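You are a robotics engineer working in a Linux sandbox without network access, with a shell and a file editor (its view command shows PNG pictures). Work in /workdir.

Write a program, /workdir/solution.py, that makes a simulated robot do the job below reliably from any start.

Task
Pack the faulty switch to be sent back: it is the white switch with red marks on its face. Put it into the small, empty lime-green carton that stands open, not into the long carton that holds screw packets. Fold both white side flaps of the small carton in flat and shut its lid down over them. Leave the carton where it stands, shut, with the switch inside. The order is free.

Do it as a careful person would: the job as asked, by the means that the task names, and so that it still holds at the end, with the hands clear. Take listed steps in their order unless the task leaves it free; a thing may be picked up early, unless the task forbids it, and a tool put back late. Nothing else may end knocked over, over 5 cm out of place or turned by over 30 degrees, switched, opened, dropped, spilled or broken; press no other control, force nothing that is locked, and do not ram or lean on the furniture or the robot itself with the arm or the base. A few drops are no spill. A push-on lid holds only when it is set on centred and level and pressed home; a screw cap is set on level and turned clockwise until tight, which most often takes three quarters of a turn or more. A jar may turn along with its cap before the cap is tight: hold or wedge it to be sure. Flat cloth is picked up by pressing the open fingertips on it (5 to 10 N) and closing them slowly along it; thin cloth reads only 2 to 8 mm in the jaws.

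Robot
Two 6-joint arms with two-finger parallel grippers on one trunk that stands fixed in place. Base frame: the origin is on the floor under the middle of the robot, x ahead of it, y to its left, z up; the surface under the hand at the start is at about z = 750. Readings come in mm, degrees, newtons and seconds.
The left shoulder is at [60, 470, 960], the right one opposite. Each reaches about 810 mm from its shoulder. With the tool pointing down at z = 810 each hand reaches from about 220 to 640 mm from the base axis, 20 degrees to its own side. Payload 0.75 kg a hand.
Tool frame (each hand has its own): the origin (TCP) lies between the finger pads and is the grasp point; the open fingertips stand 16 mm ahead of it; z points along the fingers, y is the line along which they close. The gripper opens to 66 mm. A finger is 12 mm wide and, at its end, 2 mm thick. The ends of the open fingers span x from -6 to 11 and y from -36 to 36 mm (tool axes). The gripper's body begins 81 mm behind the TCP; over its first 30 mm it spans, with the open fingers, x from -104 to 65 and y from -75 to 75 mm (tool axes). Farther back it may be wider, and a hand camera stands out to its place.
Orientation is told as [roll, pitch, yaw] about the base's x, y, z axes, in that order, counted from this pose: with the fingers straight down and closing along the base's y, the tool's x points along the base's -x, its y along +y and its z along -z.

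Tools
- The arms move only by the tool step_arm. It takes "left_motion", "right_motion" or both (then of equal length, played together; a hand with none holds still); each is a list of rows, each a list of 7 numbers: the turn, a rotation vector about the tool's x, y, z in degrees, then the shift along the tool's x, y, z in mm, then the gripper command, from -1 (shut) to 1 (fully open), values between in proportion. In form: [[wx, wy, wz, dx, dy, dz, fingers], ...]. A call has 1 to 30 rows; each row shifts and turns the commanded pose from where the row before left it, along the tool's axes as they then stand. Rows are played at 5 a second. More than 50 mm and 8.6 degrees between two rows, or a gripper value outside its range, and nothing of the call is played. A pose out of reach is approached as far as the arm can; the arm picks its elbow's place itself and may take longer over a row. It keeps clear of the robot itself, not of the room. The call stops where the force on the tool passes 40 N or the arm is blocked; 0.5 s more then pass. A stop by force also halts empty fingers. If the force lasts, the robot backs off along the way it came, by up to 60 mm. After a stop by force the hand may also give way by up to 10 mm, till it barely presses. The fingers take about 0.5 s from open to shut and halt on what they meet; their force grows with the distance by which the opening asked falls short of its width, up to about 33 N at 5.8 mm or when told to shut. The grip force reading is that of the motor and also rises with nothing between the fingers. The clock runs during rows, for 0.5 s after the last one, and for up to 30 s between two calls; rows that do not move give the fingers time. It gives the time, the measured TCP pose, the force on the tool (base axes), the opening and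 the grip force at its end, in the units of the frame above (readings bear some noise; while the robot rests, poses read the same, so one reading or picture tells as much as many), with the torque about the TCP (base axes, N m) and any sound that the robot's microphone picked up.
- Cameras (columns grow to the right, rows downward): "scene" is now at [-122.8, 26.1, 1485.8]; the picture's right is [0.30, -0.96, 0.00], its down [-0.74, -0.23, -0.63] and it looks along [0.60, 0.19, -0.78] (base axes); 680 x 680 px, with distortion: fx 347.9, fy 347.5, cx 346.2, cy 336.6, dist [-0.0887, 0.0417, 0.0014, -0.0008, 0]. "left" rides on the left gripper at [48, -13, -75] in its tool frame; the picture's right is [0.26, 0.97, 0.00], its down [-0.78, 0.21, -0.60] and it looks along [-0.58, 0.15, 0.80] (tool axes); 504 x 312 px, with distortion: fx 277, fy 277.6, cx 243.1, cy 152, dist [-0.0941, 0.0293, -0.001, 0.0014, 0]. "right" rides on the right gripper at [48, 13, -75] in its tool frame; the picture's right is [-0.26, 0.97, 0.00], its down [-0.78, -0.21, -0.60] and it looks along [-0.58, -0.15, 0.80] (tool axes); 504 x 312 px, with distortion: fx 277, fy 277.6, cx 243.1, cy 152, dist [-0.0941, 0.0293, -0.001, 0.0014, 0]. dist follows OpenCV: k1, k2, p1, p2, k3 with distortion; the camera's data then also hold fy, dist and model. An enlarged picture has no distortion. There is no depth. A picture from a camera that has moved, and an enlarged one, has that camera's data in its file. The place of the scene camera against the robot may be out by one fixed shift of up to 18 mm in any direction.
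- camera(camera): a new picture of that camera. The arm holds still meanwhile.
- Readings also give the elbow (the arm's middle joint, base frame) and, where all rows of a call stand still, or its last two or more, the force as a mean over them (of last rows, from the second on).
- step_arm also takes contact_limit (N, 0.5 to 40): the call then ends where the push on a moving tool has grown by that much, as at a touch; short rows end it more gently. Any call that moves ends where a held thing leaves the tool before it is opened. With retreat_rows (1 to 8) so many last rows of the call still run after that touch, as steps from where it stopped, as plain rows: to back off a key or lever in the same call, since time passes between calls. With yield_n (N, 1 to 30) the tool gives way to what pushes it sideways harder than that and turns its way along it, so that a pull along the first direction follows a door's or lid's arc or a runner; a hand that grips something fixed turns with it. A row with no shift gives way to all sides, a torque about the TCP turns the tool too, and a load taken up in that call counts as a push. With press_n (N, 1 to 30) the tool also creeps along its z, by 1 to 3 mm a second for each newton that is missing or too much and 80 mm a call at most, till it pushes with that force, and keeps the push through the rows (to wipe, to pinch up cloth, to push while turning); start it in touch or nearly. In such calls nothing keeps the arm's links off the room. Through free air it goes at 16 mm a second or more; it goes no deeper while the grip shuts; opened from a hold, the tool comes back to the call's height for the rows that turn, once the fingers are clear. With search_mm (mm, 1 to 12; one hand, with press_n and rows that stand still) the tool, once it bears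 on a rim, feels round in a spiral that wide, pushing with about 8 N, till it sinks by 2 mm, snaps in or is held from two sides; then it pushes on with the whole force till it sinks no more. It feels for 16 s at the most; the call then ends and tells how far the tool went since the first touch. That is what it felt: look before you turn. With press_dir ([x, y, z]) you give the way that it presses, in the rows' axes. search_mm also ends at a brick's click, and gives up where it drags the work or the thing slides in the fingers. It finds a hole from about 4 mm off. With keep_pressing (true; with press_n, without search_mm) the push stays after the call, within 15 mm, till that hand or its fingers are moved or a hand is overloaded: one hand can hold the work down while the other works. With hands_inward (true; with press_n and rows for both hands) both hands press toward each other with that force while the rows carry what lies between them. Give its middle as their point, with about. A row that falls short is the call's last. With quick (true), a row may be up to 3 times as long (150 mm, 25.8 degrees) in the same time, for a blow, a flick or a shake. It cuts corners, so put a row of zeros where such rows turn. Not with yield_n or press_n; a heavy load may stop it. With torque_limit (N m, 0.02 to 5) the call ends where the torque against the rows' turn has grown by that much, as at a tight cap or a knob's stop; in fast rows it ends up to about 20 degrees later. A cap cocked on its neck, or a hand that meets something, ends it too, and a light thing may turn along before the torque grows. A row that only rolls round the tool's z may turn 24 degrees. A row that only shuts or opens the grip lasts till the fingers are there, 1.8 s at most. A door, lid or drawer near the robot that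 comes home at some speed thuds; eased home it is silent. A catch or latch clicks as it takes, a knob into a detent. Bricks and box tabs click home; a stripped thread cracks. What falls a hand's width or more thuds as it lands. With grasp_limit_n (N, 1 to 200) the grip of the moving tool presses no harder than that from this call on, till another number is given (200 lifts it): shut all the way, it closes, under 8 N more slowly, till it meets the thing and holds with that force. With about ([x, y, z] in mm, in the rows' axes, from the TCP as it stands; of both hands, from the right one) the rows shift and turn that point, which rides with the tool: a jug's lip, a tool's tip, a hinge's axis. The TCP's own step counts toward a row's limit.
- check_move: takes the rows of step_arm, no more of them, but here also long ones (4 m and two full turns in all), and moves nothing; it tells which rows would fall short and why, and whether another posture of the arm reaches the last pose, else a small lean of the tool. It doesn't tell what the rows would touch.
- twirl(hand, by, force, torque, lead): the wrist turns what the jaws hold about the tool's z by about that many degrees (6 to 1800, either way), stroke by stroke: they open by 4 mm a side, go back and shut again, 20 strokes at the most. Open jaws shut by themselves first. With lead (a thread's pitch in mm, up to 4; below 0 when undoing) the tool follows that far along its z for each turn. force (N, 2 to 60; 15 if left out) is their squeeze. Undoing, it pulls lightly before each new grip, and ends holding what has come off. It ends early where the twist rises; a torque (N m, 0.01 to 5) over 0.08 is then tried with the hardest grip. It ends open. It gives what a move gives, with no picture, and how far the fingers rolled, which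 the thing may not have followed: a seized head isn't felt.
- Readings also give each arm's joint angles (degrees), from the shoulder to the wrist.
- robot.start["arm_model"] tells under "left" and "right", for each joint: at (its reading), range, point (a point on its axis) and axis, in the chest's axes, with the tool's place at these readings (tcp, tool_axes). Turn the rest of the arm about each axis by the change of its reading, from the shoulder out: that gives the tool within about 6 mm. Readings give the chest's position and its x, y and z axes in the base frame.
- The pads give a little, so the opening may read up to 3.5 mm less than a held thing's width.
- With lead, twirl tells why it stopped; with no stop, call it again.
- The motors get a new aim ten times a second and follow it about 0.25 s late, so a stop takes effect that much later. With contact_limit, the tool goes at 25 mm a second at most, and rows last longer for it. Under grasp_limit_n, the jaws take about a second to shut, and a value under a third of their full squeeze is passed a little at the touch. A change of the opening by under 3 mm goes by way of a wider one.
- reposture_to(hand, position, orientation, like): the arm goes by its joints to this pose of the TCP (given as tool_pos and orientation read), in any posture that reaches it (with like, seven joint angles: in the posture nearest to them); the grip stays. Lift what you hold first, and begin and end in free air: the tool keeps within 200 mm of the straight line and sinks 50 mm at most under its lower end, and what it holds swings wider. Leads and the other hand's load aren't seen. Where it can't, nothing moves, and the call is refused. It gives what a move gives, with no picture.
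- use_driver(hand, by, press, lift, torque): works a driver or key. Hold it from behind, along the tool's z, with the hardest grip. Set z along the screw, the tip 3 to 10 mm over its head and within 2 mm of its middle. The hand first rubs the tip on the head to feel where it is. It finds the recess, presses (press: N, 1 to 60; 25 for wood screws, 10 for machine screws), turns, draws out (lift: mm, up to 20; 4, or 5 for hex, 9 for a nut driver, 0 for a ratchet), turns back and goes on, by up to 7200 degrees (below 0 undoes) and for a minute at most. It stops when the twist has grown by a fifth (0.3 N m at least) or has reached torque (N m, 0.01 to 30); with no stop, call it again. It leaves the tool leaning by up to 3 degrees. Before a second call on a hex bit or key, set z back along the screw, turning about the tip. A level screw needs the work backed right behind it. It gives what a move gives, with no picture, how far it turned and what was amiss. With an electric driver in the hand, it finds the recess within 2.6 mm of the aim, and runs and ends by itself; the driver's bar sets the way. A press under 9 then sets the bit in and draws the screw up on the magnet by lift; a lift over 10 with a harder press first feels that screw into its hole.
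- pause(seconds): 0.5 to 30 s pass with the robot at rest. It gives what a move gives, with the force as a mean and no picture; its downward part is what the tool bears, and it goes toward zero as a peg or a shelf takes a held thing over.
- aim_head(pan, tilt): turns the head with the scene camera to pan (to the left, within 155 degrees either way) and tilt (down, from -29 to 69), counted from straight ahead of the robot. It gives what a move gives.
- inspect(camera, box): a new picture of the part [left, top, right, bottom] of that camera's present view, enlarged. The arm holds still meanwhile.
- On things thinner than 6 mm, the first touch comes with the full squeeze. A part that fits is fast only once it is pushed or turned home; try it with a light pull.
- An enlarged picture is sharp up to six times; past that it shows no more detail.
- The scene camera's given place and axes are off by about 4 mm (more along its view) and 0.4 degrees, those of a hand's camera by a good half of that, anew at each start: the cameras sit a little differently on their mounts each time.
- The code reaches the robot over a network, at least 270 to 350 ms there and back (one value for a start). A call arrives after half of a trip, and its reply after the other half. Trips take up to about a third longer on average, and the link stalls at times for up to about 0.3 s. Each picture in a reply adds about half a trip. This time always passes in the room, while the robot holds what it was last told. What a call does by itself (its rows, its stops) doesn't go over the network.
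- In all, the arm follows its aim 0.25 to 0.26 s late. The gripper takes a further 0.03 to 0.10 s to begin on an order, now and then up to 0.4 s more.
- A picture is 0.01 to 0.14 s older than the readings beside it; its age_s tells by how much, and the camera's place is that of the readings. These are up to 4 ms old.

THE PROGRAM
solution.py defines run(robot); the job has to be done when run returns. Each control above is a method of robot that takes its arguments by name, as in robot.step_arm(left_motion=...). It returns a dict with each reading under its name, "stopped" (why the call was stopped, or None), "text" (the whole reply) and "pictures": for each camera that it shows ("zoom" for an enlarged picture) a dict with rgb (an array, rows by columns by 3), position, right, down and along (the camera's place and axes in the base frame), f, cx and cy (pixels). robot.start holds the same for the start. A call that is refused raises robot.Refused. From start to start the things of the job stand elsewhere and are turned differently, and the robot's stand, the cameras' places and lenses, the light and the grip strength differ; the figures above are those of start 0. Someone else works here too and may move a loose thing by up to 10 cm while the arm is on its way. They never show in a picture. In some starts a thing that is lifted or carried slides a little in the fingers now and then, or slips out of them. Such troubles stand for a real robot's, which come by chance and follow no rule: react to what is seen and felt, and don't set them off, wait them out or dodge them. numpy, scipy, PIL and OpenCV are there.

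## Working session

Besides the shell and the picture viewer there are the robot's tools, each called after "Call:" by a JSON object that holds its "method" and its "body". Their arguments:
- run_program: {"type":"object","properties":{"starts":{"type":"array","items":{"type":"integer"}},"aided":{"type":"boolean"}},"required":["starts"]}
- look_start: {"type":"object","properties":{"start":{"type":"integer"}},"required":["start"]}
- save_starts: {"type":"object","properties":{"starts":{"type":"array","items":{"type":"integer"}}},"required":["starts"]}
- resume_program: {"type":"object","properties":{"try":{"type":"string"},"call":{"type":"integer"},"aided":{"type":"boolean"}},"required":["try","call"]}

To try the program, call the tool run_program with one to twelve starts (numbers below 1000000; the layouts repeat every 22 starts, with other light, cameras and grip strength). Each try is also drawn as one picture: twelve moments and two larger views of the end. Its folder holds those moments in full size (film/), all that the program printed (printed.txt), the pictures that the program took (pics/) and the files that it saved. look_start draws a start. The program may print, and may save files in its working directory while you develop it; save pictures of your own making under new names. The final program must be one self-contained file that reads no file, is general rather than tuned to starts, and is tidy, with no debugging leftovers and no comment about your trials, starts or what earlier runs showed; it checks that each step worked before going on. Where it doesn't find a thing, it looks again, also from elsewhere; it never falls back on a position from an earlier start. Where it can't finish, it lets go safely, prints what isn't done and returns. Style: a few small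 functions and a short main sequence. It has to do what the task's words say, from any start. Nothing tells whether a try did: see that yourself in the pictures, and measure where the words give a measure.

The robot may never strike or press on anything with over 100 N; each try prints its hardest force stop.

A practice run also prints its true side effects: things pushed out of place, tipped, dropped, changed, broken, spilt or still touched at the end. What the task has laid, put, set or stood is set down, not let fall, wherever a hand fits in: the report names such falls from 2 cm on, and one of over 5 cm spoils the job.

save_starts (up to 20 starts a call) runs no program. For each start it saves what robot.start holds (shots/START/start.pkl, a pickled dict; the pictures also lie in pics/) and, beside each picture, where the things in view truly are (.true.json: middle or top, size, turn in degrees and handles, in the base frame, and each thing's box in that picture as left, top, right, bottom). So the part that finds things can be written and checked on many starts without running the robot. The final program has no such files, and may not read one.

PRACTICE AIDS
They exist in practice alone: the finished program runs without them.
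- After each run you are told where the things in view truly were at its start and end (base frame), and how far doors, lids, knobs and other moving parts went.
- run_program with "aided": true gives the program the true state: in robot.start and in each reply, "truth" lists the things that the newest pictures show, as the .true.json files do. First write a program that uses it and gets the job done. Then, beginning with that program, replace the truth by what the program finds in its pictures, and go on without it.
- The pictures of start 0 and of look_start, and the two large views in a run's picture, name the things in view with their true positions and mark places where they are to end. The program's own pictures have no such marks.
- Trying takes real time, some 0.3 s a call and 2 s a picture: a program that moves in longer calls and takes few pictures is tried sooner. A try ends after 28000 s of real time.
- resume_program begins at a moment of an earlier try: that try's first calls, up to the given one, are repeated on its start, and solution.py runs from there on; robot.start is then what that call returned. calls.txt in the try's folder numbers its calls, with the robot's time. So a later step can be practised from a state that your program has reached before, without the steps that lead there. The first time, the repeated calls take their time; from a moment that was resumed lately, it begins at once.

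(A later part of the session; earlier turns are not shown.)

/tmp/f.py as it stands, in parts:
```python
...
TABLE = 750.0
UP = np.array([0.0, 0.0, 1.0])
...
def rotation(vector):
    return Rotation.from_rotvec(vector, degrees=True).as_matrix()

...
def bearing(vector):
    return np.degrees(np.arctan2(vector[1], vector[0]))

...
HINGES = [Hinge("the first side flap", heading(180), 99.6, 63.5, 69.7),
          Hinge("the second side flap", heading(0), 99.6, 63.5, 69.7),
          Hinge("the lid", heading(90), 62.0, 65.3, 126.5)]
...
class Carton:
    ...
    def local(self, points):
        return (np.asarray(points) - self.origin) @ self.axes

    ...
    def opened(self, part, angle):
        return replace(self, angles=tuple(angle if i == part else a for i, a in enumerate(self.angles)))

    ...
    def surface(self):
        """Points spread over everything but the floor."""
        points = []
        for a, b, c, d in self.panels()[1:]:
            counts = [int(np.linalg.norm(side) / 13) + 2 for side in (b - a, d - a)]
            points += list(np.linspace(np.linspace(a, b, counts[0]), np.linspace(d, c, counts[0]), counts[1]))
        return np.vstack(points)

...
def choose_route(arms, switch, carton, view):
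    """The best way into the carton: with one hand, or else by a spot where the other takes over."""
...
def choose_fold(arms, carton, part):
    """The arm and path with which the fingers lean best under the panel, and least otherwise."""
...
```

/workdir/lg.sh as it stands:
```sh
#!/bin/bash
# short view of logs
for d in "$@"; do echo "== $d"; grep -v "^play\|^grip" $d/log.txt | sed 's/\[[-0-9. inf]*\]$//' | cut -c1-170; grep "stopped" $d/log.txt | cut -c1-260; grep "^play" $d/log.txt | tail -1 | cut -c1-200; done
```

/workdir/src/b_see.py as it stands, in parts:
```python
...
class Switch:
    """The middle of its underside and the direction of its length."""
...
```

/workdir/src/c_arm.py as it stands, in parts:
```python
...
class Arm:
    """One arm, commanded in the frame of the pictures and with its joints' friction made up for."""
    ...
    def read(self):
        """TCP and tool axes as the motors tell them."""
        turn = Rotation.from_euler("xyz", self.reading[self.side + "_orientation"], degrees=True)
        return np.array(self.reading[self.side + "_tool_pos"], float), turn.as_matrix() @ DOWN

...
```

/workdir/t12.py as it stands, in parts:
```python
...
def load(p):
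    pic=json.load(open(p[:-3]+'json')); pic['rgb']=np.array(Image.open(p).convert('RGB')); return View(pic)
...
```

Call:
{"method": "run_program", "body": {"starts": [96,97,98,99,100,101,102]}}

```text
start 96: the program ran to its end; ended at 323 s after 162 calls; force stops 0; side effects: none; picture: runs/023_start96/film.png
truly, at the start (base frame, mm): red-crossed returned switch middle [399.0, -169.0, 758.0], turned -154.0 degrees; small lime carton middle [368.0, 114.0, 782.0], turned 115.0 degrees; small lime carton left flap middle [413.0, 3.0, 838.0], turned to 130.0 degrees (shut 0.0, open 175.0); small lime carton right flap middle [311.0, 219.0, 838.0], turned to 130.0 degrees (shut 0.0, open 175.0); small lime carton lid middle [272.0, 68.0, 870.0], turned to 130.2 degrees (shut 0.0, open 170.0); piano switch rocker middle [399.0, -169.0, 769.0], turned to 0.0 degrees (shut 0.0, open 10.0); green card scrap middle [510.0, -66.0, 753.0], its own corners [[481.0, -50.0, 753.0], [516.0, -99.0, 753.0], [539.0, -82.0, 752.0], [504.0, -34.0, 754.0]], 100% lying open; clear wrapper middle [534.0, -175.0, 754.0], its own corners [[563.0, -232.0, 752.0], [580.0, -133.0, 752.0], [510.0, -117.0, 755.0], [485.0, -214.0, 752.0]], 98% lying open
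truly, at the end (base frame, mm): red-crossed returned switch middle [386.0, 115.0, 760.0], turned 27.0 degrees; small lime carton middle [372.0, 111.0, 782.0], turned 115.0 degrees; small lime carton left flap middle [394.0, 48.0, 813.0], turned to 0.0 degrees (shut 0.0, open 175.0); small lime carton right flap middle [338.0, 168.0, 813.0], turned to 0.0 degrees (shut 0.0, open 175.0); small lime carton lid middle [379.0, 114.0, 815.0], turned to -0.0 degrees (shut 0.0, open 170.0); blue bottle cap middle [345.0, 453.0, 758.0], turned -90.0 degrees; blanking plate middle [454.0, -576.0, 768.0], turned 180.0 degrees; spare phone middle [314.0, -618.0, 755.0], turned -82.0 degrees; blanking plate middle [518.0, -565.0, 782.0], turned -97.0 degrees; blanking plate middle [503.0, -573.0, 766.0], turned 37.0 degrees; blanking plate middle [505.0, -600.0, 765.0], turned -180.0 degrees; blanking plate middle [542.0, -561.0, 764.0], turned -97.0 degrees; green bottle cap middle [491.0, -638.0, 762.0], turned -90.0 degrees; earbud case lid middle [399.0, -718.0, 774.0], turned to -0.0 degrees (shut 0.0, open 100.0); fennel sachet middle [504.0, -639.0, 754.0], its own corners [[464.0, -604.0, 754.0], [464.0, -674.0, 754.0], [545.0, -674.0, 754.0], [545.0, -604.0, 754.0]], 100% lying open; red tester power switch middle [290.0, 755.0, 807.0], turned to -7.0 degrees (shut -7.0, open 7.0)
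truly, parts that move: small lime carton left flap turns from 0 (shut) to 175 (open) degrees: 130 at the start, -0 to 130.1 on the way, 0 at the end; small lime carton right flap turns from 0 (shut) to 175 (open) degrees: 130 at the start, -0 to 130.2 on the way, 0 at the end; small lime carton lid turns from 0 (shut) to 170 (open) degrees: 130.2 at the start, -0 to 130.7 on the way, -0 at the end; piano switch rocker turns from 0 (shut) to 10 (open) degrees: 0 at the start, 0 to 0 on the way, 0 at the end; earbud case lid turns from 0 (shut) to 100 (open) degrees: -0 at the start, -0 to -0 on the way, -0 at the end; red tester power switch turns from -7 (shut) to 7 (open) degrees: -7 at the start, -7 to -7 on the way, -7 at the end; piano switch rocker turns from 0 (shut) to 10 (open) degrees: 0 at the start, 0 to 0 on the way, 0 at the end; piano switch rocker turns from 0 (shut) to 10 (open) degrees: 0 at the start, 0 to 0 on the way, 0 at the end
Done: the switch is in the carton, with the flaps folded in and the lid shut.

start 97: the program ran to its end; ended at 275 s after 131 calls; force stops 0; side effects: none; picture: runs/023_start97/film.png
truly, at the start (base frame, mm): red-crossed returned switch middle [383.0, 56.0, 758.0], turned 83.0 degrees; small lime carton middle [411.0, 244.0, 782.0], turned -165.0 degrees; small lime carton left flap middle [529.0, 268.0, 838.0], turned to 130.0 degrees (shut 0.0, open 175.0); small lime carton right flap middle [297.0, 206.0, 838.0], turned to 130.3 degrees (shut 0.0, open 175.0); small lime carton lid middle [438.0, 141.0, 870.0], turned to 130.1 degrees (shut 0.0, open 170.0); piano switch rocker middle [383.0, 56.0, 769.0], turned to 0.0 degrees (shut 0.0, open 10.0); blue bottle cap middle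 [395.0, 454.0, 758.0], turned -90.0 degrees; green card scrap middle [560.0, -16.0, 753.0], its own corners [[531.0, 0.0, 753.0], [566.0, -48.0, 753.0], [589.0, -32.0, 752.0], [554.0, 16.0, 754.0]], 100% lying open; clear wrapper middle [584.0, -125.0, 754.0], its own corners [[613.0, -182.0, 752.0], [630.0, -83.0, 752.0], [560.0, -67.0, 755.0], [535.0, -163.0, 752.0]], 98% lying open
truly, at the end (base frame, mm): red-crossed returned switch middle [407.0, 246.0, 760.0], turned -79.0 degrees; small lime carton middle [409.0, 245.0, 782.0], turned -165.0 degrees; small lime carton left flap middle [475.0, 255.0, 813.0], turned to 0.0 degrees (shut 0.0, open 175.0); small lime carton right flap middle [346.0, 221.0, 813.0], turned to 0.0 degrees (shut 0.0, open 175.0); small lime carton lid middle [407.0, 251.0, 815.0], turned to -0.0 degrees (shut 0.0, open 170.0); blue bottle cap middle [395.0, 454.0, 758.0], turned -90.0 degrees; spare phone middle [364.0, -568.0, 755.0], turned -82.0 degrees; blanking plate middle [504.0, -526.0, 768.0], turned 180.0 degrees; earbud case lid middle [449.0, -668.0, 774.0], turned to -0.0 degrees (shut 0.0, open 100.0); blanking plate middle [568.0, -515.0, 782.0], turned -97.0 degrees; blanking plate middle [553.0, -523.0, 766.0], turned 37.0 degrees; piano switch rocker middle [407.0, 246.0, 771.0], turned to 0.0 degrees (shut 0.0, open 10.0); blanking plate middle [556.0, -550.0, 765.0], turned -180.0 degrees; earbud case middle [449.0, -666.0, 760.0], turned -42.0 degrees; green bottle cap middle [541.0, -588.0, 762.0], turned -90.0 degrees; fennel sachet middle [555.0, -589.0, 754.0], its own corners [[514.0, -554.0, 754.0], [514.0, -624.0, 754.0], [595.0, -624.0, 754.0], [595.0, -554.0, 754.0]], 100% lying open
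truly, parts that move: small lime carton left flap turns from 0 (shut) to 175 (open) degrees: 130 at the start, -0 to 130.1 on the way, 0 at the end; small lime carton right flap turns from 0 (shut) to 175 (open) degrees: 130.3 at the start, -0 to 130.5 on the way, 0 at the end; small lime carton lid turns from 0 (shut) to 170 (open) degrees: 130.1 at the start, 0 to 130.9 on the way, -0 at the end; piano switch rocker turns from 0 (shut) to 10 (open) degrees: 0 at the start, 0 to 0 on the way, 0 at the end; red tester power switch turns from -7 (shut) to 7 (open) degrees: -7 at the start, -7 to -7 on the way, -7 at the end; earbud case lid turns from 0 (shut) to 100 (open) degrees: -0 at the start, -0 to -0 on the way, -0 at the end; piano switch rocker turns from 0 (shut) to 10 (open) degrees: 0 at the start, 0 to 0 on the way, 0 at the end; piano switch rocker turns from 0 (shut) to 10 (open) degrees: 0 at the start, 0 to 0 on the way, 0 at the end
Done: the switch is in the carton, with the flaps folded in and the lid shut.

start 98: the program ran to its end; ended at 267 s after 131 calls; force stops 0; side effects: none; picture: runs/023_start98/film.png
truly, at the start (base frame, mm): red-crossed returned switch middle [436.0, -199.0, 758.0], turned -95.0 degrees; small lime carton middle [360.0, 81.0, 782.0], turned -3.0 degrees; small lime carton left flap middle [240.0, 93.0, 838.0], turned to 130.0 degrees (shut 0.0, open 175.0); small lime carton right flap middle [480.0, 82.0, 838.0], turned to 130.0 degrees (shut 0.0, open 175.0); small lime carton lid middle [365.0, 187.0, 870.0], turned to 130.2 degrees (shut 0.0, open 170.0); blue bottle cap middle [375.0, 360.0, 758.0], turned -90.0 degrees; piano switch rocker middle [436.0, -199.0, 769.0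], turned to 0.0 degrees (shut 0.0, open 10.0); clear wrapper middle [549.0, 314.0, 756.0], its own corners [[491.0, 288.0, 756.0], [597.0, 273.0, 753.0], [607.0, 339.0, 760.0], [502.0, 357.0, 753.0]], 100% lying open; clear wrapper middle [554.0, 217.0, 755.0], its own corners [[495.0, 236.0, 753.0], [565.0, 154.0, 753.0], [614.0, 200.0, 755.0], [546.0, 278.0, 757.0]], 98% lying open; clear wrapper middle [534.0, -75.0, 754.0], its own corners [[563.0, -132.0, 752.0], [580.0, -33.0, 752.0], [510.0, -17.0, 755.0], [485.0, -113.0, 752.0]], 98% lying open; green card scrap middle [510.0, 34.0, 753.0], its own corners [[481.0, 50.0, 753.0], [516.0, 2.0, 753.0], [539.0, 18.0, 752.0], [504.0, 66.0, 754.0]], 100% lying open; clear wrapper middle [583.0, 411.0, 757.0], its own corners [[528.0, 425.0, 755.0], [583.0, 355.0, 755.0], [638.0, 395.0, 762.0], [585.0, 465.0, 758.0]], 100% lying open; clear wrapper middle [598.0, 111.0, 755.0], its own corners [[552.0, 86.0, 752.0], [626.0, 68.0, 764.0], [645.0, 132.0, 752.0], [567.0, 155.0, 754.0]], 95% lying open; clear wrapper middle [660.0, 308.0, 756.0], its own corners [[646.0, 248.0, 755.0], [718.0, 303.0, 756.0], [672.0, 366.0, 767.0], [603.0, 318.0, 754.0]], 98% lying open; small brown card middle [635.0, 401.0, 753.0], its own corners [[488.0, 296.0, 753.0], [788.0, 305.0, 752.0], [781.0, 505.0, 752.0], [482.0, 496.0, 752.0]], 100% lying open
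truly, at the end (base frame, mm): red-crossed returned switch middle [359.0, 73.0, 760.0], turned -94.0 degrees; small lime carton middle [360.0, 80.0, 782.0], turned -2.0 degrees; small lime carton left flap middle [294.0, 89.0, 813.0], turned to 0.0 degrees (shut 0.0, open 175.0); small lime carton right flap middle [427.0, 84.0, 813.0], turned to 0.0 degrees (shut 0.0, open 175.0); small lime carton lid middle [360.0, 73.0, 815.0], turned to -0.0 degrees (shut 0.0, open 170.0); spare phone middle [314.0, -518.0, 755.0], turned -82.0 degrees; blanking plate middle [454.0, -476.0, 768.0], turned 180.0 degrees; blue bottle cap middle [375.0, 360.0, 758.0], turned -90.0 degrees; earbud case lid middle [399.0, -618.0, 774.0], turned to -0.0 degrees (shut 0.0, open 100.0); blanking plate middle [518.0, -465.0, 782.0], turned -97.0 degrees; blanking plate middle [503.0, -473.0, 766.0], turned 37.0 degrees; blanking plate middle [506.0, -500.0, 765.0], turned -180.0 degrees; green bottle cap middle [491.0, -538.0, 762.0], turned -90.0 degrees; earbud case middle [399.0, -616.0, 760.0], turned -42.0 degrees; fennel sachet middle [505.0, -539.0, 754.0], its own corners [[464.0, -504.0, 754.0], [464.0, -574.0, 754.0], [545.0, -574.0, 754.0], [545.0, -504.0, 754.0]], 100% lying open; blanking plate middle [542.0, -461.0, 764.0], turned -96.0 degrees
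truly, parts that move: small lime carton left flap turns from 0 (shut) to 175 (open) degrees: 130 at the start, -0 to 130 on the way, 0 at the end; small lime carton right flap turns from 0 (shut) to 175 (open) degrees: 130 at the start, -0 to 130.2 on the way, 0 at the end; small lime carton lid turns from 0 (shut) to 170 (open) degrees: 130.2 at the start, -0 to 130.7 on the way, -0 at the end; piano switch rocker turns from 0 (shut) to 10 (open) degrees: 0 at the start, 0 to 0 on the way, 0 at the end; earbud case lid turns from 0 (shut) to 100 (open) degrees: -0 at the start, -0 to -0 on the way, -0 at the end; piano switch rocker turns from 0 (shut) to 10 (open) degrees: 0 at the start, 0 to 0 on the way, 0 at the end; piano switch rocker turns from 0 (shut) to 10 (open) degrees: 0 at the start, 0 to 0 on the way, 0 at the end; piano switch rocker turns from 0 (shut) to 10 (open) degrees: 0 at the start, 0 to 0 on the way, 0 at the end
Done: the switch is in the carton, with the flaps folded in and the lid shut.

start 99: the program ran to its end; ended at 251 s after 129 calls; force stops 0; side effects: none; picture: runs/023_start99/film.png
truly, at the start (base frame, mm): red-crossed returned switch middle [359.0, -444.0, 758.0], turned -168.0 degrees; small lime carton middle [308.0, -158.0, 782.0], turned -88.0 degrees; small lime carton left flap middle [311.0, -38.0, 838.0], turned to 130.0 degrees (shut 0.0, open 175.0); small lime carton right flap middle [318.0, -278.0, 838.0], turned to 130.0 degrees (shut 0.0, open 175.0); small lime carton lid middle [414.0, -155.0, 870.0], turned to 130.2 degrees (shut 0.0, open 170.0); piano switch rocker middle [359.0, -444.0, 769.0], turned to 0.0 degrees (shut 0.0, open 10.0); blue bottle cap middle [345.0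, 128.0, 758.0], turned -90.0 degrees; blanking plate middle [454.0, -526.0, 768.0], turned 180.0 degrees; spare phone middle [314.0, -568.0, 755.0], turned -82.0 degrees; blanking plate middle [518.0, -515.0, 782.0], turned -97.0 degrees; blanking plate middle [503.0, -523.0, 766.0], turned 37.0 degrees; earbud case lid middle [399.0, -668.0, 774.0], turned to -0.0 degrees (shut 0.0, open 100.0); blanking plate middle [506.0, -550.0, 765.0], turned -180.0 degrees; green bottle cap middle [491.0, -588.0, 762.0], turned -90.0 degrees; earbud case middle [399.0, -666.0, 760.0], turned -42.0 degrees; green card scrap middle [510.0, -16.0, 753.0], its own corners [[481.0, 0.0, 753.0], [516.0, -48.0, 753.0], [539.0, -32.0, 752.0], [504.0, 16.0, 754.0]], 100% lying open
truly, at the end (base frame, mm): small lime carton middle [311.0, -155.0, 782.0], turned -88.0 degrees; small lime carton left flap middle [316.0, -88.0, 813.0], turned to 0.0 degrees (shut 0.0, open 175.0); small lime carton right flap middle [320.0, -221.0, 813.0], turned to 0.0 degrees (shut 0.0, open 175.0); small lime carton lid middle [304.0, -155.0, 815.0], turned to -0.0 degrees (shut 0.0, open 170.0); blanking plate middle [454.0, -526.0, 768.0], turned 180.0 degrees; spare phone middle [314.0, -568.0, 755.0], turned -82.0 degrees; blanking plate middle [518.0, -515.0, 782.0], turned -97.0 degrees; blanking plate middle [503.0, -523.0, 766.0], turned 37.0 degrees; blanking plate middle [506.0, -550.0, 765.0], turned -180.0 degrees; green bottle cap middle [491.0, -588.0, 762.0], turned -90.0 degrees; earbud case lid middle [399.0, -668.0, 774.0], turned to -0.0 degrees (shut 0.0, open 100.0); blanking plate middle [542.0, -511.0, 764.0], turned -96.0 degrees; earbud case middle [399.0, -666.0, 760.0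], turned -42.0 degrees; fennel sachet middle [505.0, -589.0, 754.0], its own corners [[464.0, -554.0, 754.0], [464.0, -624.0, 754.0], [545.0, -624.0, 754.0], [545.0, -554.0, 754.0]], 100% lying open; blanking plate middle [576.0, -539.0, 774.0], turned 152.0 degrees; socket insert middle [571.0, -528.0, 760.0], turned 7.0 degrees
truly, parts that move: small lime carton left flap turns from 0 (shut) to 175 (open) degrees: 130 at the start, -0 to 130.1 on the way, 0 at the end; small lime carton right flap turns from 0 (shut) to 175 (open) degrees: 130 at the start, -0 to 130.2 on the way, 0 at the end; small lime carton lid turns from 0 (shut) to 170 (open) degrees: 130.2 at the start, -0 to 130.8 on the way, -0 at the end; piano switch rocker turns from 0 (shut) to 10 (open) degrees: 0 at the start, 0 to 0 on the way, 0 at the end; earbud case lid turns from 0 (shut) to 100 (open) degrees: -0 at the start, -0 to -0 on the way, -0 at the end; piano switch rocker turns from 0 (shut) to 10 (open) degrees: 0 at the start, 0 to 0 on the way, 0 at the end; piano switch rocker turns from 0 (shut) to 10 (open) degrees: 0 at the start, 0 to 0 on the way, 0 at the end; piano switch rocker turns from 0 (shut) to 10 (open) degrees: 0 at the start, 0 to 0 on the way, 0 at the end
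Done: the switch is in the carton, with the flaps folded in and the lid shut.

start 100: the program ran to its end; ended at 261 s after 130 calls; force stops 0; side effects: none; picture: runs/023_start100/film.png
truly, at the start (base frame, mm): red-crossed returned switch middle [372.0, -448.0, 758.0], turned 172.0 degrees; small lime carton middle [370.0, -39.0, 782.0], turned 12.0 degrees; small lime carton left flap middle [251.0, -58.0, 838.0], turned to 130.0 degrees (shut 0.0, open 175.0); small lime carton right flap middle [486.0, -7.0, 838.0], turned to 130.0 degrees (shut 0.0, open 175.0); small lime carton lid middle [347.0, 65.0, 870.0], turned to 130.2 degrees (shut 0.0, open 170.0); blue bottle cap middle [395.0, 191.0, 758.0], turned -90.0 degrees; piano switch rocker middle [372.0, -448.0, 769.0], turned to 0.0 degrees (shut 0.0, open 10.0)
truly, at the end (base frame, mm): red-crossed returned switch middle [355.0, -49.0, 760.0], turned 105.0 degrees; small lime carton middle [355.0, -44.0, 782.0], turned 14.0 degrees; small lime carton left flap middle [288.0, -53.0, 813.0], turned to 0.0 degrees (shut 0.0, open 175.0); small lime carton right flap middle [418.0, -22.0, 813.0], turned to 0.0 degrees (shut 0.0, open 175.0); small lime carton lid middle [356.0, -51.0, 815.0], turned to -0.0 degrees (shut 0.0, open 170.0); spare phone middle [364.0, -568.0, 755.0], turned -82.0 degrees; blanking plate middle [504.0, -526.0, 768.0], turned 180.0 degrees; earbud case lid middle [449.0, -668.0, 774.0], turned to -0.0 degrees (shut 0.0, open 100.0); blanking plate middle [568.0, -515.0, 782.0], turned -97.0 degrees; blanking plate middle [553.0, -523.0, 766.0], turned 37.0 degrees; earbud case middle [449.0, -667.0, 760.0], turned -42.0 degrees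; blanking plate middle [555.0, -550.0, 765.0], turned -180.0 degrees; green bottle cap middle [541.0, -588.0, 762.0], turned -90.0 degrees; fennel sachet middle [554.0, -589.0, 754.0], its own corners [[514.0, -554.0, 754.0], [514.0, -624.0, 754.0], [595.0, -624.0, 754.0], [595.0, -554.0, 754.0]], 100% lying open; blanking plate middle [592.0, -511.0, 764.0], turned -97.0 degrees; blue bottle cap middle [395.0, 191.0, 758.0], turned -90.0 degrees
truly, parts that move: small lime carton left flap turns from 0 (shut) to 175 (open) degrees: 130 at the start, -0 to 130.1 on the way, 0 at the end; small lime carton right flap turns from 0 (shut) to 175 (open) degrees: 130 at the start, -0 to 135.8 on the way, 0 at the end; small lime carton lid turns from 0 (shut) to 170 (open) degrees: 130.2 at the start, -0 to 131 on the way, -0 at the end; piano switch rocker turns from 0 (shut) to 10 (open) degrees: 0 at the start, 0 to 0 on the way, 0 at the end; earbud case lid turns from 0 (shut) to 100 (open) degrees: -0 at the start, -0 to -0 on the way, -0 at the end; piano switch rocker turns from 0 (shut) to 10 (open) degrees: 0 at the start, 0 to 0 on the way, 0 at the end; piano switch rocker turns from 0 (shut) to 10 (open) degrees: 0 at the start, 0 to 0 on the way, 0 at the end; piano switch rocker turns from 0 (shut) to 10 (open) degrees: 0 at the start, 0 to 0 on the way, 0 at the end
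Done: the switch is in the carton, with the flaps folded in and the lid shut.

start 101: the program ran to its end; ended at 265 s after 137 calls; force stops 0; side effects: none; picture: runs/023_start101/film.png
truly, at the start (base frame, mm): red-crossed returned switch middle [455.0, -357.0, 758.0], turned 29.0 degrees; small lime carton middle [437.0, -191.0, 784.0], turned 67.0 degrees; small lime carton left flap middle [383.0, -299.0, 839.0], turned to 130.2 degrees (shut 0.0, open 175.0); small lime carton right flap middle [476.0, -77.0, 839.0], turned to 130.0 degrees (shut 0.0, open 175.0); small lime carton lid middle [337.0, -149.0, 869.0], turned to 130.4 degrees (shut 0.0, open 170.0); clear wrapper middle [633.0, 411.0, 757.0], its own corners [[578.0, 425.0, 755.0], [633.0, 355.0, 755.0], [688.0, 395.0, 762.0], [635.0, 465.0, 758.0]], 100% lying open; clear wrapper middle [599.0, 314.0, 756.0], its own corners [[541.0, 288.0, 756.0], [647.0, 273.0, 753.0], [657.0, 339.0, 760.0], [552.0, 357.0, 753.0]], 100% lying open; spare phone middle [364.0, -518.0, 755.0], turned -82.0 degrees; blue bottle cap middle [395.0, 183.0, 758.0], turned -90.0 degrees; piano switch rocker middle [455.0, -357.0, 769.0], turned to 0.0 degrees (shut 0.0, open 10.0); torn-open carton middle [662.0, 600.0, 753.0], its own corners [[531.0, 504.0, 754.0], [786.0, 496.0, 757.0], [793.0, 696.0, 752.0], [538.0, 704.0, 754.0]], 100% lying open; blanking plate middle [504.0, -476.0, 768.0], turned 180.0 degrees; small brown card middle [685.0, 401.0, 753.0], its own corners [[538.0, 296.0, 753.0], [838.0, 305.0, 752.0], [831.0, 505.0, 752.0], [532.0, 496.0, 752.0]], 100% lying open; earbud case lid middle [449.0, -618.0, 774.0], turned to -0.0 degrees (shut 0.0, open 100.0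); torn-open carton middle [670.0, 630.0, 756.0], its own corners [[542.0, 729.0, 760.0], [604.0, 483.0, 763.0], [798.0, 531.0, 765.0], [736.0, 777.0, 759.0]], 100% lying open; blanking plate middle [568.0, -465.0, 782.0], turned -97.0 degrees
truly, at the end (base frame, mm): small lime carton middle [437.0, -189.0, 784.0], turned 67.0 degrees; small lime carton left flap middle [404.0, -247.0, 814.0], turned to 0.0 degrees (shut 0.0, open 175.0); small lime carton right flap middle [456.0, -125.0, 814.0], turned to 0.0 degrees (shut 0.0, open 175.0); small lime carton lid middle [443.0, -192.0, 816.0], turned to -0.0 degrees (shut 0.0, open 170.0); spare phone middle [364.0, -518.0, 755.0], turned -82.0 degrees; blanking plate middle [504.0, -476.0, 768.0], turned 180.0 degrees; earbud case lid middle [449.0, -618.0, 774.0], turned to -0.0 degrees (shut 0.0, open 100.0); earbud case middle [449.0, -616.0, 760.0], turned -42.0 degrees; blanking plate middle [568.0, -465.0, 782.0], turned -97.0 degrees; blanking plate middle [553.0, -473.0, 766.0], turned 37.0 degrees; green bottle cap middle [541.0, -538.0, 762.0], turned -90.0 degrees; blanking plate middle [556.0, -500.0, 765.0], turned -180.0 degrees; fennel sachet middle [555.0, -539.0, 754.0], its own corners [[514.0, -504.0, 754.0], [514.0, -574.0, 754.0], [595.0, -574.0, 754.0], [595.0, -504.0, 754.0]], 100% lying open; blanking plate middle [592.0, -461.0, 764.0], turned -96.0 degrees; blanking plate middle [626.0, -489.0, 774.0], turned 152.0 degrees; black phone middle [549.0, -649.0, 759.0], turned -71.0 degrees
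truly, parts that move: small lime carton left flap turns from 0 (shut) to 175 (open) degrees: 130.2 at the start, -0 to 130.2 on the way, 0 at the end; small lime carton right flap turns from 0 (shut) to 175 (open) degrees: 130 at the start, -0 to 130.2 on the way, 0 at the end; small lime carton lid turns from 0 (shut) to 170 (open) degrees: 130.4 at the start, -0 to 131.3 on the way, -0 at the end; piano switch rocker turns from 0 (shut) to 10 (open) degrees: 0 at the start, 0 to 0 on the way, -0 at the end; earbud case lid turns from 0 (shut) to 100 (open) degrees: -0 at the start, -0 to -0 on the way, -0 at the end; piano switch rocker turns from 0 (shut) to 10 (open) degrees: 0 at the start, 0 to 0 on the way, 0 at the end; piano switch rocker turns from 0 (shut) to 10 (open) degrees: 0 at the start, 0 to 0 on the way, 0 at the end; piano switch rocker turns from 0 (shut) to 10 (open) degrees: 0 at the start, 0 to 0 on the way, 0 at the end
Done: the switch is in the carton, with the flaps folded in and the lid shut.

start 102: the program ran to its end; ended at 334 s after 163 calls; force stops 0; side effects: none; picture: runs/023_start102/film.png
truly, at the start (base frame, mm): red-crossed returned switch middle [447.0, -154.0, 758.0], turned -169.0 degrees; small lime carton middle [355.0, 253.0, 782.0], turned -39.0 degrees; small lime carton left flap middle [266.0, 334.0, 838.0], turned to 130.0 degrees (shut 0.0, open 175.0); small lime carton right flap middle [452.0, 183.0, 838.0], turned to 130.0 degrees (shut 0.0, open 175.0); small lime carton lid middle [422.0, 336.0, 870.0], turned to 130.2 degrees (shut 0.0, open 170.0); blanking plate middle [454.0, -526.0, 768.0], turned 180.0 degrees; blanking plate middle [518.0, -515.0, 782.0], turned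 -97.0 degrees; blanking plate middle [503.0, -523.0, 766.0], turned 37.0 degrees; blanking plate middle [506.0, -550.0, 765.0], turned -180.0 degrees; spare phone middle [314.0, -568.0, 755.0], turned -82.0 degrees; blue bottle cap middle [345.0, 431.0, 758.0], turned -90.0 degrees; blanking plate middle [542.0, -511.0, 764.0], turned -96.0 degrees; green bottle cap middle [491.0, -588.0, 762.0], turned -90.0 degrees; fennel sachet middle [505.0, -589.0, 754.0], its own corners [[464.0, -554.0, 754.0], [464.0, -624.0, 754.0], [545.0, -624.0, 754.0], [545.0, -554.0, 754.0]], 100% lying open; blanking plate middle [576.0, -539.0, 774.0], turned 152.0 degrees; earbud case lid middle [399.0, -668.0, 774.0], turned to -0.0 degrees (shut 0.0, open 100.0)
truly, at the end (base frame, mm): red-crossed returned switch middle [360.0, 250.0, 760.0], turned -128.0 degrees; small lime carton middle [356.0, 251.0, 782.0], turned -39.0 degrees; small lime carton left flap middle [308.0, 298.0, 813.0], turned to 0.0 degrees (shut 0.0, open 175.0); small lime carton right flap middle [412.0, 215.0, 813.0], turned to 0.0 degrees (shut 0.0, open 175.0); small lime carton lid middle [351.0, 246.0, 815.0], turned to -0.0 degrees (shut 0.0, open 170.0); blue bottle cap middle [345.0, 431.0, 758.0], turned -90.0 degrees; blanking plate middle [454.0, -526.0, 768.0], turned 180.0 degrees; blanking plate middle [518.0, -515.0, 782.0], turned -97.0 degrees; spare phone middle [314.0, -568.0, 755.0], turned -82.0 degrees; blanking plate middle [503.0, -523.0, 766.0], turned 37.0 degrees; blanking plate middle [506.0, -550.0, 765.0], turned -180.0 degrees; green bottle cap middle [491.0, -588.0, 762.0], turned -90.0 degrees; earbud case lid middle [399.0, -668.0, 774.0], turned to -0.0 degrees (shut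 0.0, open 100.0); blanking plate middle [542.0, -511.0, 764.0], turned -96.0 degrees; fennel sachet middle [505.0, -589.0, 754.0], its own corners [[464.0, -554.0, 754.0], [464.0, -624.0, 754.0], [545.0, -624.0, 754.0], [545.0, -554.0, 754.0]], 100% lying open; earbud case middle [399.0, -666.0, 760.0], turned -42.0 degrees
truly, parts that move: small lime carton left flap turns from 0 (shut) to 175 (open) degrees: 130 at the start, -0 to 130.1 on the way, 0 at the end; small lime carton right flap turns from 0 (shut) to 175 (open) degrees: 130 at the start, -0 to 130.2 on the way, 0 at the end; small lime carton lid turns from 0 (shut) to 170 (open) degrees: 130.2 at the start, -0 to 130.8 on the way, -0 at the end; earbud case lid turns from 0 (shut) to 100 (open) degrees: -0 at the start, -0 to -0 on the way, -0 at the end; piano switch rocker turns from 0 (shut) to 10 (open) degrees: 0 at the start, 0 to 0 on the way, 0 at the end; piano switch rocker turns from 0 (shut) to 10 (open) degrees: 0 at the start, 0 to 0 on the way, 0 at the end; piano switch rocker turns from 0 (shut) to 10 (open) degrees: 0 at the start, 0 to 0 on the way, 0 at the end; red tester power switch turns from -7 (shut) to 7 (open) degrees: -7 at the start, -7 to -7 on the way, -7 at the end
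Done: the switch is in the carton, with the flaps folded in and the lid shut.
```

```bash
cd /workdir && cp -r src src_v6; for s in 96 97 98 99 100 101 102; do echo == $s; grep "^sight\|^trouble" runs/023_start$s/log.txt | cut -c1-150; done; ./lg.sh runs/023_start100
```

```text
== 96
sight right [-0.2  5.7  1.3] [-0.2  2.  -1.3]
sight right [ 0.5  5.5 -0.4] [-0.1  1.6 -1.3]
sight right [ 4.9  3.4 -5.3] [-0.6  1.4 -1. ]
sight left [-3.6 12.5  6.6] [-0.3  1.7  2.2]
sight left [-3.7 13.   6.2] [-0.3  1.6  2.1]
sight left [-6.7 11.4  4.7] [0.9 0.9 2.1]
== 97
sight right [ 3.3  7.4 -2.7] [-2.   1.2 -2.7]
sight right [ 5.1  7.7 -2.5] [-2.   1.3 -2.5]
sight right [ 3.3  9.  -3.3] [-2.4  1.2 -2.7]
sight left [ 4.7 17.6  6.2] [ 1.6  1.8 -1.9]
sight left [ 2.9 16.3  3.5] [ 2.1  1.6 -1.7]
sight left [-3.  14.3  2.4] [ 2.7  0.8 -1.1]
== 98
sight right [  5.3 -10.   -3.1] [-4.   1.8  1.3]
sight right [ 5.7 -7.8 -2.8] [-4.1  2.3  1.1]
sight right [ 4.8 -5.1 -4.1] [-4.2  2.6  0.7]
sight left [ -1.5 -14.5   0.1] [-0.5 -0.5  0.6]
sight left [  0.2 -13.9   0.5] [-0.4 -0.5  0.6]
sight left [  0.9 -13.2  -0.9] [-0.4 -1.   0.6]
== 99
sight right [ 8.4 -6.  -0.1] [ 1.5 -0.5 -1.3]
sight right [ 9.9 -7.5 -1.6] [ 1.9 -1.  -0.9]
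sight right [ 9.1 -5.2  1.5] [ 1.3 -0.7 -0.9]
sight left [16.4 -6.2  3.7] [-2.8  0.7 -0.4]
sight left [19.6 -7.8  0.4] [-3.6  0.8 -0.5]
sight left [ 13.2 -11.3   1.9] [-2.   1.1 -0.1]
== 100
sight right [ 0.8 16.7  2.1] [-4.   0.5  5.3]
sight right [-0.4 17.4 -1.5] [-4.2  0.2  5. ]
sight right [ 4.4 12.6  2. ] [-2.9  0.1  5.8]
sight left [ 3.5 25.7  0. ] [ 2.9  3.7 -0.9]
sight left [ 1.9 27.   2. ] [ 2.9  3.9 -1.2]
sight left [ 3.2 25.6 -1.7] [ 2.9  3.5 -1.2]
== 101
sight right [ 5.9 -3.6 -0.4] [-0.  -1.5  0.2]
sight right [ 6.5 -2.9  2.4] [ 0.4 -1.2  0.1]
sight right [ 5.2 -1.3  2.4] [ 0.3 -1.3  0. ]
sight left [ -1.2 -16.4   3.4] [ 0.4 -1.  -1.1]
sight left [  0.4 -14.    3.5] [ 0.4 -1.  -1.1]
sight left [ -0.2 -12.5   2.3] [ 0.8 -1.1 -1. ]
== 102
sight right [-10.8   9.5   4.7] [-0.5 -1.3  2.2]
sight right [-8.1  8.7  3.6] [ 0.1 -1.6  2.7]
sight right [-10.1  11.1  10.4] [ 0.5 -0.9  2.5]
sight left [-6.9  1.3  3. ] [-2.6 -1.1  2.7]
sight left [-9.6 -4.6  4.9] [-1.2 -0.4  3.4]
sight left [-8.7 -3.7  2.5] [-1.1 -0.7  3.1]
== runs/023_start100
fit 1 202.59438068489078 [366.2 -25.8 760.7] 12.3 [130. 130. 130.] 
fit 2 199.89159705479588 [367.5 -26.2 758.6] 12.7 [130.4 130.  130.4] 
fit 3 122.79761409759521 [369.6 -31.9 754.9] 7.5 [130.4 130.  130.4] 
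sight right [ 0.8 16.7  2.1] 
fit 4 146.0355390207827 [361.9 -39.  751.6] 7.9 [130.4 130.  130.4] 
sight right [-0.4 17.4 -1.5] 
fit 5 165.83539975274044 [358.8 -46.7 743.6] 7.0 [130.5 130.  130.3] 
sight right [ 4.4 12.6  2. ] 
fit 6 209.61053167987927 [367.5 -26.1 750. ] 12.8 [130.7 130.  130.5] 
fit 7 126.1572814402063 [360.  -70.3 756.8] 13.6 [130.7 130.  130.5] 
sight left [ 3.5 25.7  0. ] 
fit 8 75.9566451067824 [366.8 -73.7 761.2] 13.9 [130.7 130.  130.5] 
sight left [ 1.9 27.   2. ] 
fit 9 105.26649759498277 [369.3 -71.2 768. ] 14.0 [130.7 130.  130.5] 
sight left [ 3.2 25.6 -1.7] 
fit 10 208.81691616540996 [367.5 -26.2 749.9] 12.8 [130.9 130.  130.6] 
spot None
spot [ 370.7 -435.8  750. ] 172.9
routes (np.float64(27.4), 'right', array([ 371., -436.,  754.,    0.,    0.,   -7.]), array([368., -26., 755.,   0.,   0., -77.]))
spot [ 371.7 -432.3  753. ] 171.0
spot [ 371.7 -432.3  753.2] -9.3
fit 11 197.6414563881704 [367.6 -26.2 749.9] 12.7 [131.1 130.  130.7] 
spot [370.8 -30.5 750. ] -76.3
fit 12 212.18028088148864 [367.6 -26.2 749.9] 12.8 [131.2 130.  130.7] 
fit 13 213.0985147060464 [367.6 -26.2 749.8] 12.8 [131.2 130.  130.8] 
fit 14 21.8919724370268 [367.  -26.2 750. ] 12.7 [131.2 130.  130.7] 
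fit 15 101.5470248642432 [367.6 -25.5 750. ] 12.3 [131.2 130.  130.7] 
fit 16 16.035787799041586 [367.1 -26.2 750. ] 12.7 [131.2 130.  130.7] 
fit 17 210.68341811283247 [367.2 -25.6 749.8] 12.7 [  0.  130.  130.9] 
fit 18 213.49177575854577 [367.2 -25.6 749.8] 12.7 [ -0.  130.  130.9] 
fit 19 211.83216218959575 [367.2 -25.6 749.8] 12.7 [ -0.  130.  130.9] 
fit 20 231.80512472609047 [351.8 -31.  750. ] 13.8 [ -0.    0.  131.2] 
fit 21 238.77920998680347 [351.9 -30.9 750. ] 13.8 [ -0.   -0.  131.4] 
fit 22 238.50547200891273 [351.9 -30.9 749.9] 13.8 [ -0.   -0.  131.4] 
fit 23 84.09321089618632 [351.9 -29.7 750.1] 14.0 [0.  0.  0.1] 
play l 260.4 travel<park [ 349  472 1064    1   -1    0] err [-1.1  2.3  3.7] Fz -9.4 gap 0.0   
```

```bash
cd /workdir && awk '/^fit 18/,/^fit 20/' runs/023_start100/log.txt | cut -c1-190
```

```text
fit 18 213.49177575854577 [367.2 -25.6 749.8] 12.7 [ -0.  130.  130.9] [213. 137. 137. 151. 201. 208. 213. 213. 138. 136. 136. 139. 151. 154. 202. 201. 210. 208.]
play l 176.5 travel<fold [527  29 896  10 -23  12] err [-3.1 -2.6 -2.4] Fz -0.9 gap 0.0   
play l 177.8 travel<fold [529  30 897  10 -23  12] err [-1.4 -1.9 -1.1] Fz -2.9 gap 0.0   
fit 19 211.83216218959575 [367.2 -25.6 749.8] 12.7 [ -0.  130.  130.9] [211. 212. 212.]
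play l 181.1 fold<persist [542   3 833  10 -23  13] err [-0.5 -0.5 -0.2] Fz 1.1 gap 0.0   
play l 183.2 fold<persist [510   4 848   6 -20  13] err [-1.1  0.5 -5.7] Fz -7.0 gap 0.0   
play l 185.1 fold<persist [483   1 863   2 -18  13] err [-1.3  0.6 -4.5] Fz -0.7 gap 0.0   
play l 187.0 fold<persist [455  -1 862   0 -13  12] err [0.5 0.1 1.3] Fz -2.3 gap 0.0   
play l 189.1 fold<persist [436  -5 848   0  -9  13] err [ 0.1 -0.3 -1.1] Fz -1.5 gap 0.0   
play l 191.0 fold<persist [422  -8 830   1  -5  13] err [-0.2  0.1 -0.6] Fz -0.6 gap 0.0   
play l 192.3 fold<persist [421 -10 824   2  -4  13] err [ 1.  -1.1  1.1] Fz 4.7 gap 0.0   
play l 193.4 fold<persist [419  -9 822   3  -4  13] err [-0.3 -0.  -1.7] Fz -2.6 gap 0.0  thud 
play l 194.5 press<fold [418 -10 823   3  -4  13] err [-0.7 -1.1  1.8] Fz -1.9 gap 0.0   
play l 195.5 press<fold [418  -9 819   3  -4  13] err [-1.2 -0.2  0.6] Fz 1.6 gap 0.0   
play l 196.7 press<fold [419 -11 819   3  -4  12] err [-0.4 -1.8  3.2] Fz 2.9 gap 0.0   
play l 197.8 press<fold [419 -11 819   3  -4  12] err [-0.2 -2.1  5.3] Fz 2.7 gap 0.0   
play l 199.0 press<fold [420 -12 819   3  -4  12] err [ 0.5 -3.   7.8] Fz 4.2 gap 0.0   
play l 200.2 press<fold [420 -12 819   3  -4  13] err [ 0.7 -3.4 10.2] Fz 6.4 gap 0.0   
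play l 201.3 press<fold [420 -12 820   4  -5  12] err [ 0.5 -0.2 -1.1] Fz -2.4 gap 0.0   
play l 203.8 rise<travel [412  -1 970   7  -9  12] err [ 0.9 -0.6  0.2] Fz -1.9 gap 0.0   
play l 208.4 travel<park [ 348  472 1063    1   -1    0] err [-2.   2.   2.8] Fz 4.1 gap 0.0   
fit 20 231.80512472609047 [351.8 -31.  750. ] 13.8 [ -0.    0.  131.2] [229. 229. 215. 113. 100. 104. 232. 230. 232. 230. 215. 215. 151. 150. 110. 117. 122. 121.]
```

View /workdir/runs/023_start100/film.png

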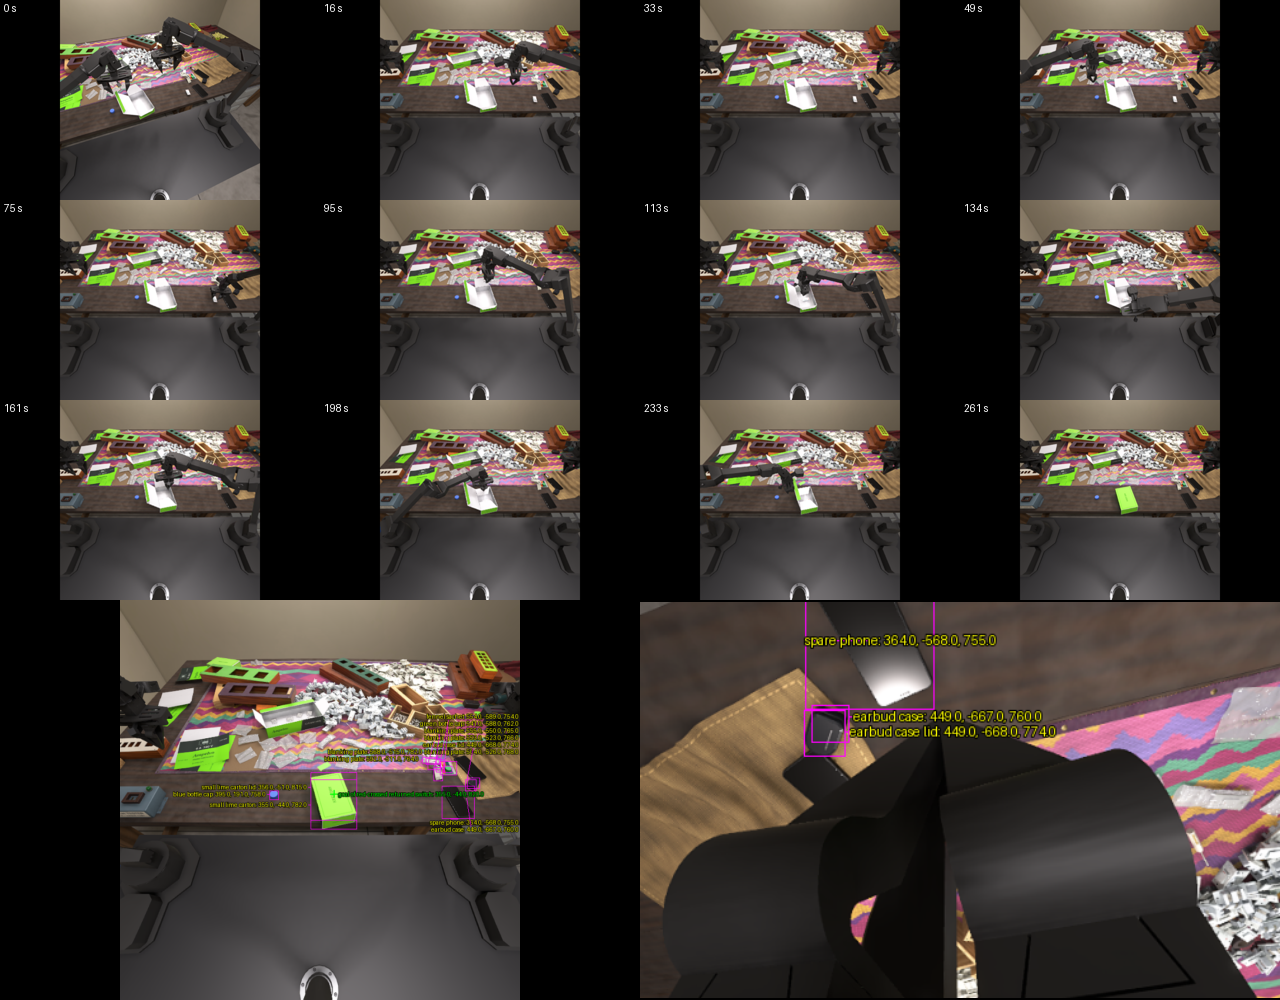

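```bash
cd /workdir && ls; ls shots/0 shots/0/pics; python3 - <<'EOF'
import json,glob
for s in range(22):
    T=[]
    for f in glob.glob(f'shots/{s}/pics/*.true.json'):
        d=json.load(open(f)); T+= d if isinstance(d,list) else d.get('things',[])
    g={x['name']:x for x in T}
    c=g.get('small lime carton',{}); w=g.get('red-crossed returned switch',{})
    print(s,c.get('centre'),c.get('yaw'),w.get('centre'),w.get('yaw'))
EOF
```

```text
__pycache__
an1.py
an2.py
an3.py
an4.py
build.sh
exp
final.sh
fitdev.py
fl.sh
lg.sh
mkreg.py
mont.py
pics
reg.py
reg2.py
runs
shots
solution.py
src
src_v1
src_v2
src_v3
src_v4
src_v5
src_v6
start0
sub.py
t1.py
t10.py
t11.py
t12.py
t13.py
t14.py
t2.py
t3.py
t4.py
t5.py
t6.py
t7.py
t8.py
t9.py
tab.py
shots/0:
pics
start.pkl

shots/0/pics:
000_left.json
000_left.png
000_left.true.json
000_right.json
000_right.png
000_right.true.json
000_scene.json
000_scene.png
000_scene.true.json
0 [394.0, 218.0, 784.0] 76.0 [292.0, -86.0, 758.0] 73.0
1 [375.0, 59.0, 782.0] -76.0 [438.0, -184.0, 758.0] -64.0
2 [360.0, -111.0, 782.0] -75.0 [254.0, -483.0, 758.0] -30.0
3 [363.0, 37.0, 782.0] 15.0 [371.0, -246.0, 758.0] -106.0
4 [389.0, -19.0, 782.0] -35.0 [357.0, -210.0, 758.0] 174.0
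5 [320.0, -58.0, 782.0] 107.0 [306.0, -291.0, 758.0] 66.0
6 [284.0, 105.0, 782.0] -101.0 [420.0, -26.0, 758.0] 83.0
7 [331.0, -34.0, 782.0] 32.0 [401.0, -210.0, 758.0] -37.0
8 [368.0, 114.0, 782.0] 115.0 [399.0, -169.0, 758.0] -154.0
9 [411.0, 244.0, 782.0] -165.0 [383.0, 56.0, 758.0] 83.0
10 [360.0, 81.0, 782.0] -3.0 [436.0, -199.0, 758.0] -95.0
11 [308.0, -158.0, 782.0] -88.0 [359.0, -444.0, 758.0] -168.0
12 [370.0, -39.0, 782.0] 12.0 [372.0, -448.0, 758.0] 172.0
13 [437.0, -191.0, 784.0] 67.0 [455.0, -357.0, 758.0] 29.0
14 [355.0, 253.0, 782.0] -39.0 [447.0, -154.0, 758.0] -169.0
15 [322.0, 18.0, 782.0] 64.0 [387.0, -189.0, 758.0] -110.0
16 [300.0, 152.0, 782.0] -86.0 [349.0, -99.0, 758.0] -120.0
17 [308.0, -44.0, 782.0] -83.0 [333.0, -470.0, 758.0] 74.0
18 [338.0, 123.0, 782.0] 133.0 [273.0, -228.0, 758.0] 103.0
19 [358.0, -120.0, 782.0] 33.0 [481.0, -346.0, 758.0] -141.0
20 [340.0, 50.0, 782.0] 112.0 [377.0, -164.0, 758.0] 77.0
21 [307.0, -93.0, 782.0] 70.0 [297.0, -282.0, 758.0] -72.0
```

```bash
cd /workdir && nproc && cat > t15.py <<'EOF'
import os,pickle,sys
os.environ['OMP_NUM_THREADS']=os.environ['OPENBLAS_NUM_THREADS']='1'
from multiprocessing import Pool
exec(''.join(open(f'src/{n}.py').read() for n in ('a_base','b_see','c_arm','d_plan','e_job')))
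np.set_printoptions(precision=0,suppress=True,linewidth=200)
def note(*a): pass
class R: start=pickle.load(open('shots/0/start.pkl','rb'))
class V:
    rgb=None
    def mapped(s,i,g): return np.zeros(g.shape)
def one(seed):
    r=np.random.default_rng(seed)
    while True:
        c=Carton(np.array([r.uniform(280,445),r.uniform(-200,260),TABLE]),rotation(r.uniform(0,360)*UP))
        s=Switch(np.array([r.uniform(250,485),c.origin[1]-r.uniform(125,430),TABLE]),r.uniform(-180,180))
        room=np.linalg.norm((c.surface()-s.foot)[:,:2],axis=1).min()
        if s.foot[1]>-490 and np.linalg.norm(s.foot-c.origin)>165 and room>30: break
    arms=[Arm(R,x) for x in ('right','left')]
    rt=choose_route(arms,s,c,V()); flap=''
    if not rt.arm:
        p=int(c.local(s.foot)[0]>0); flap='flap first'
        rt=choose_route(arms,s,c.opened(p,0),V())
    F=[]
    for p in range(3):
        try:
            a,path=choose_fold(arms,c,p); F.append(path[1][3:5]@(c.axes@HINGES[p].side)[:2])
        except Trouble: F.append(np.nan)
    return seed,c.origin[:2],round(bearing(c.axes[:,0])),c.local(s.foot)[:2],round(s.yaw-bearing(c.axes[:,0])),round(room),round(rt.cost,1),flap,np.array(F)
with Pool() as P: RR=P.map(one,range(int(sys.argv[1])))
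for x in RR:
    if x[6]>120 or x[7] or not (x[8]<12).all(): print(*x)
print(len(RR),'no route',sum(x[6]==np.inf for x in RR),'no fold',sum(np.isnan(x[8]).any() for x in RR))
EOF
time python3 t15.py 200
```

```text
2
Still running in the background as job /tmp/bash_jobs.1000/e85e84d062f5 (pid 7183).
```

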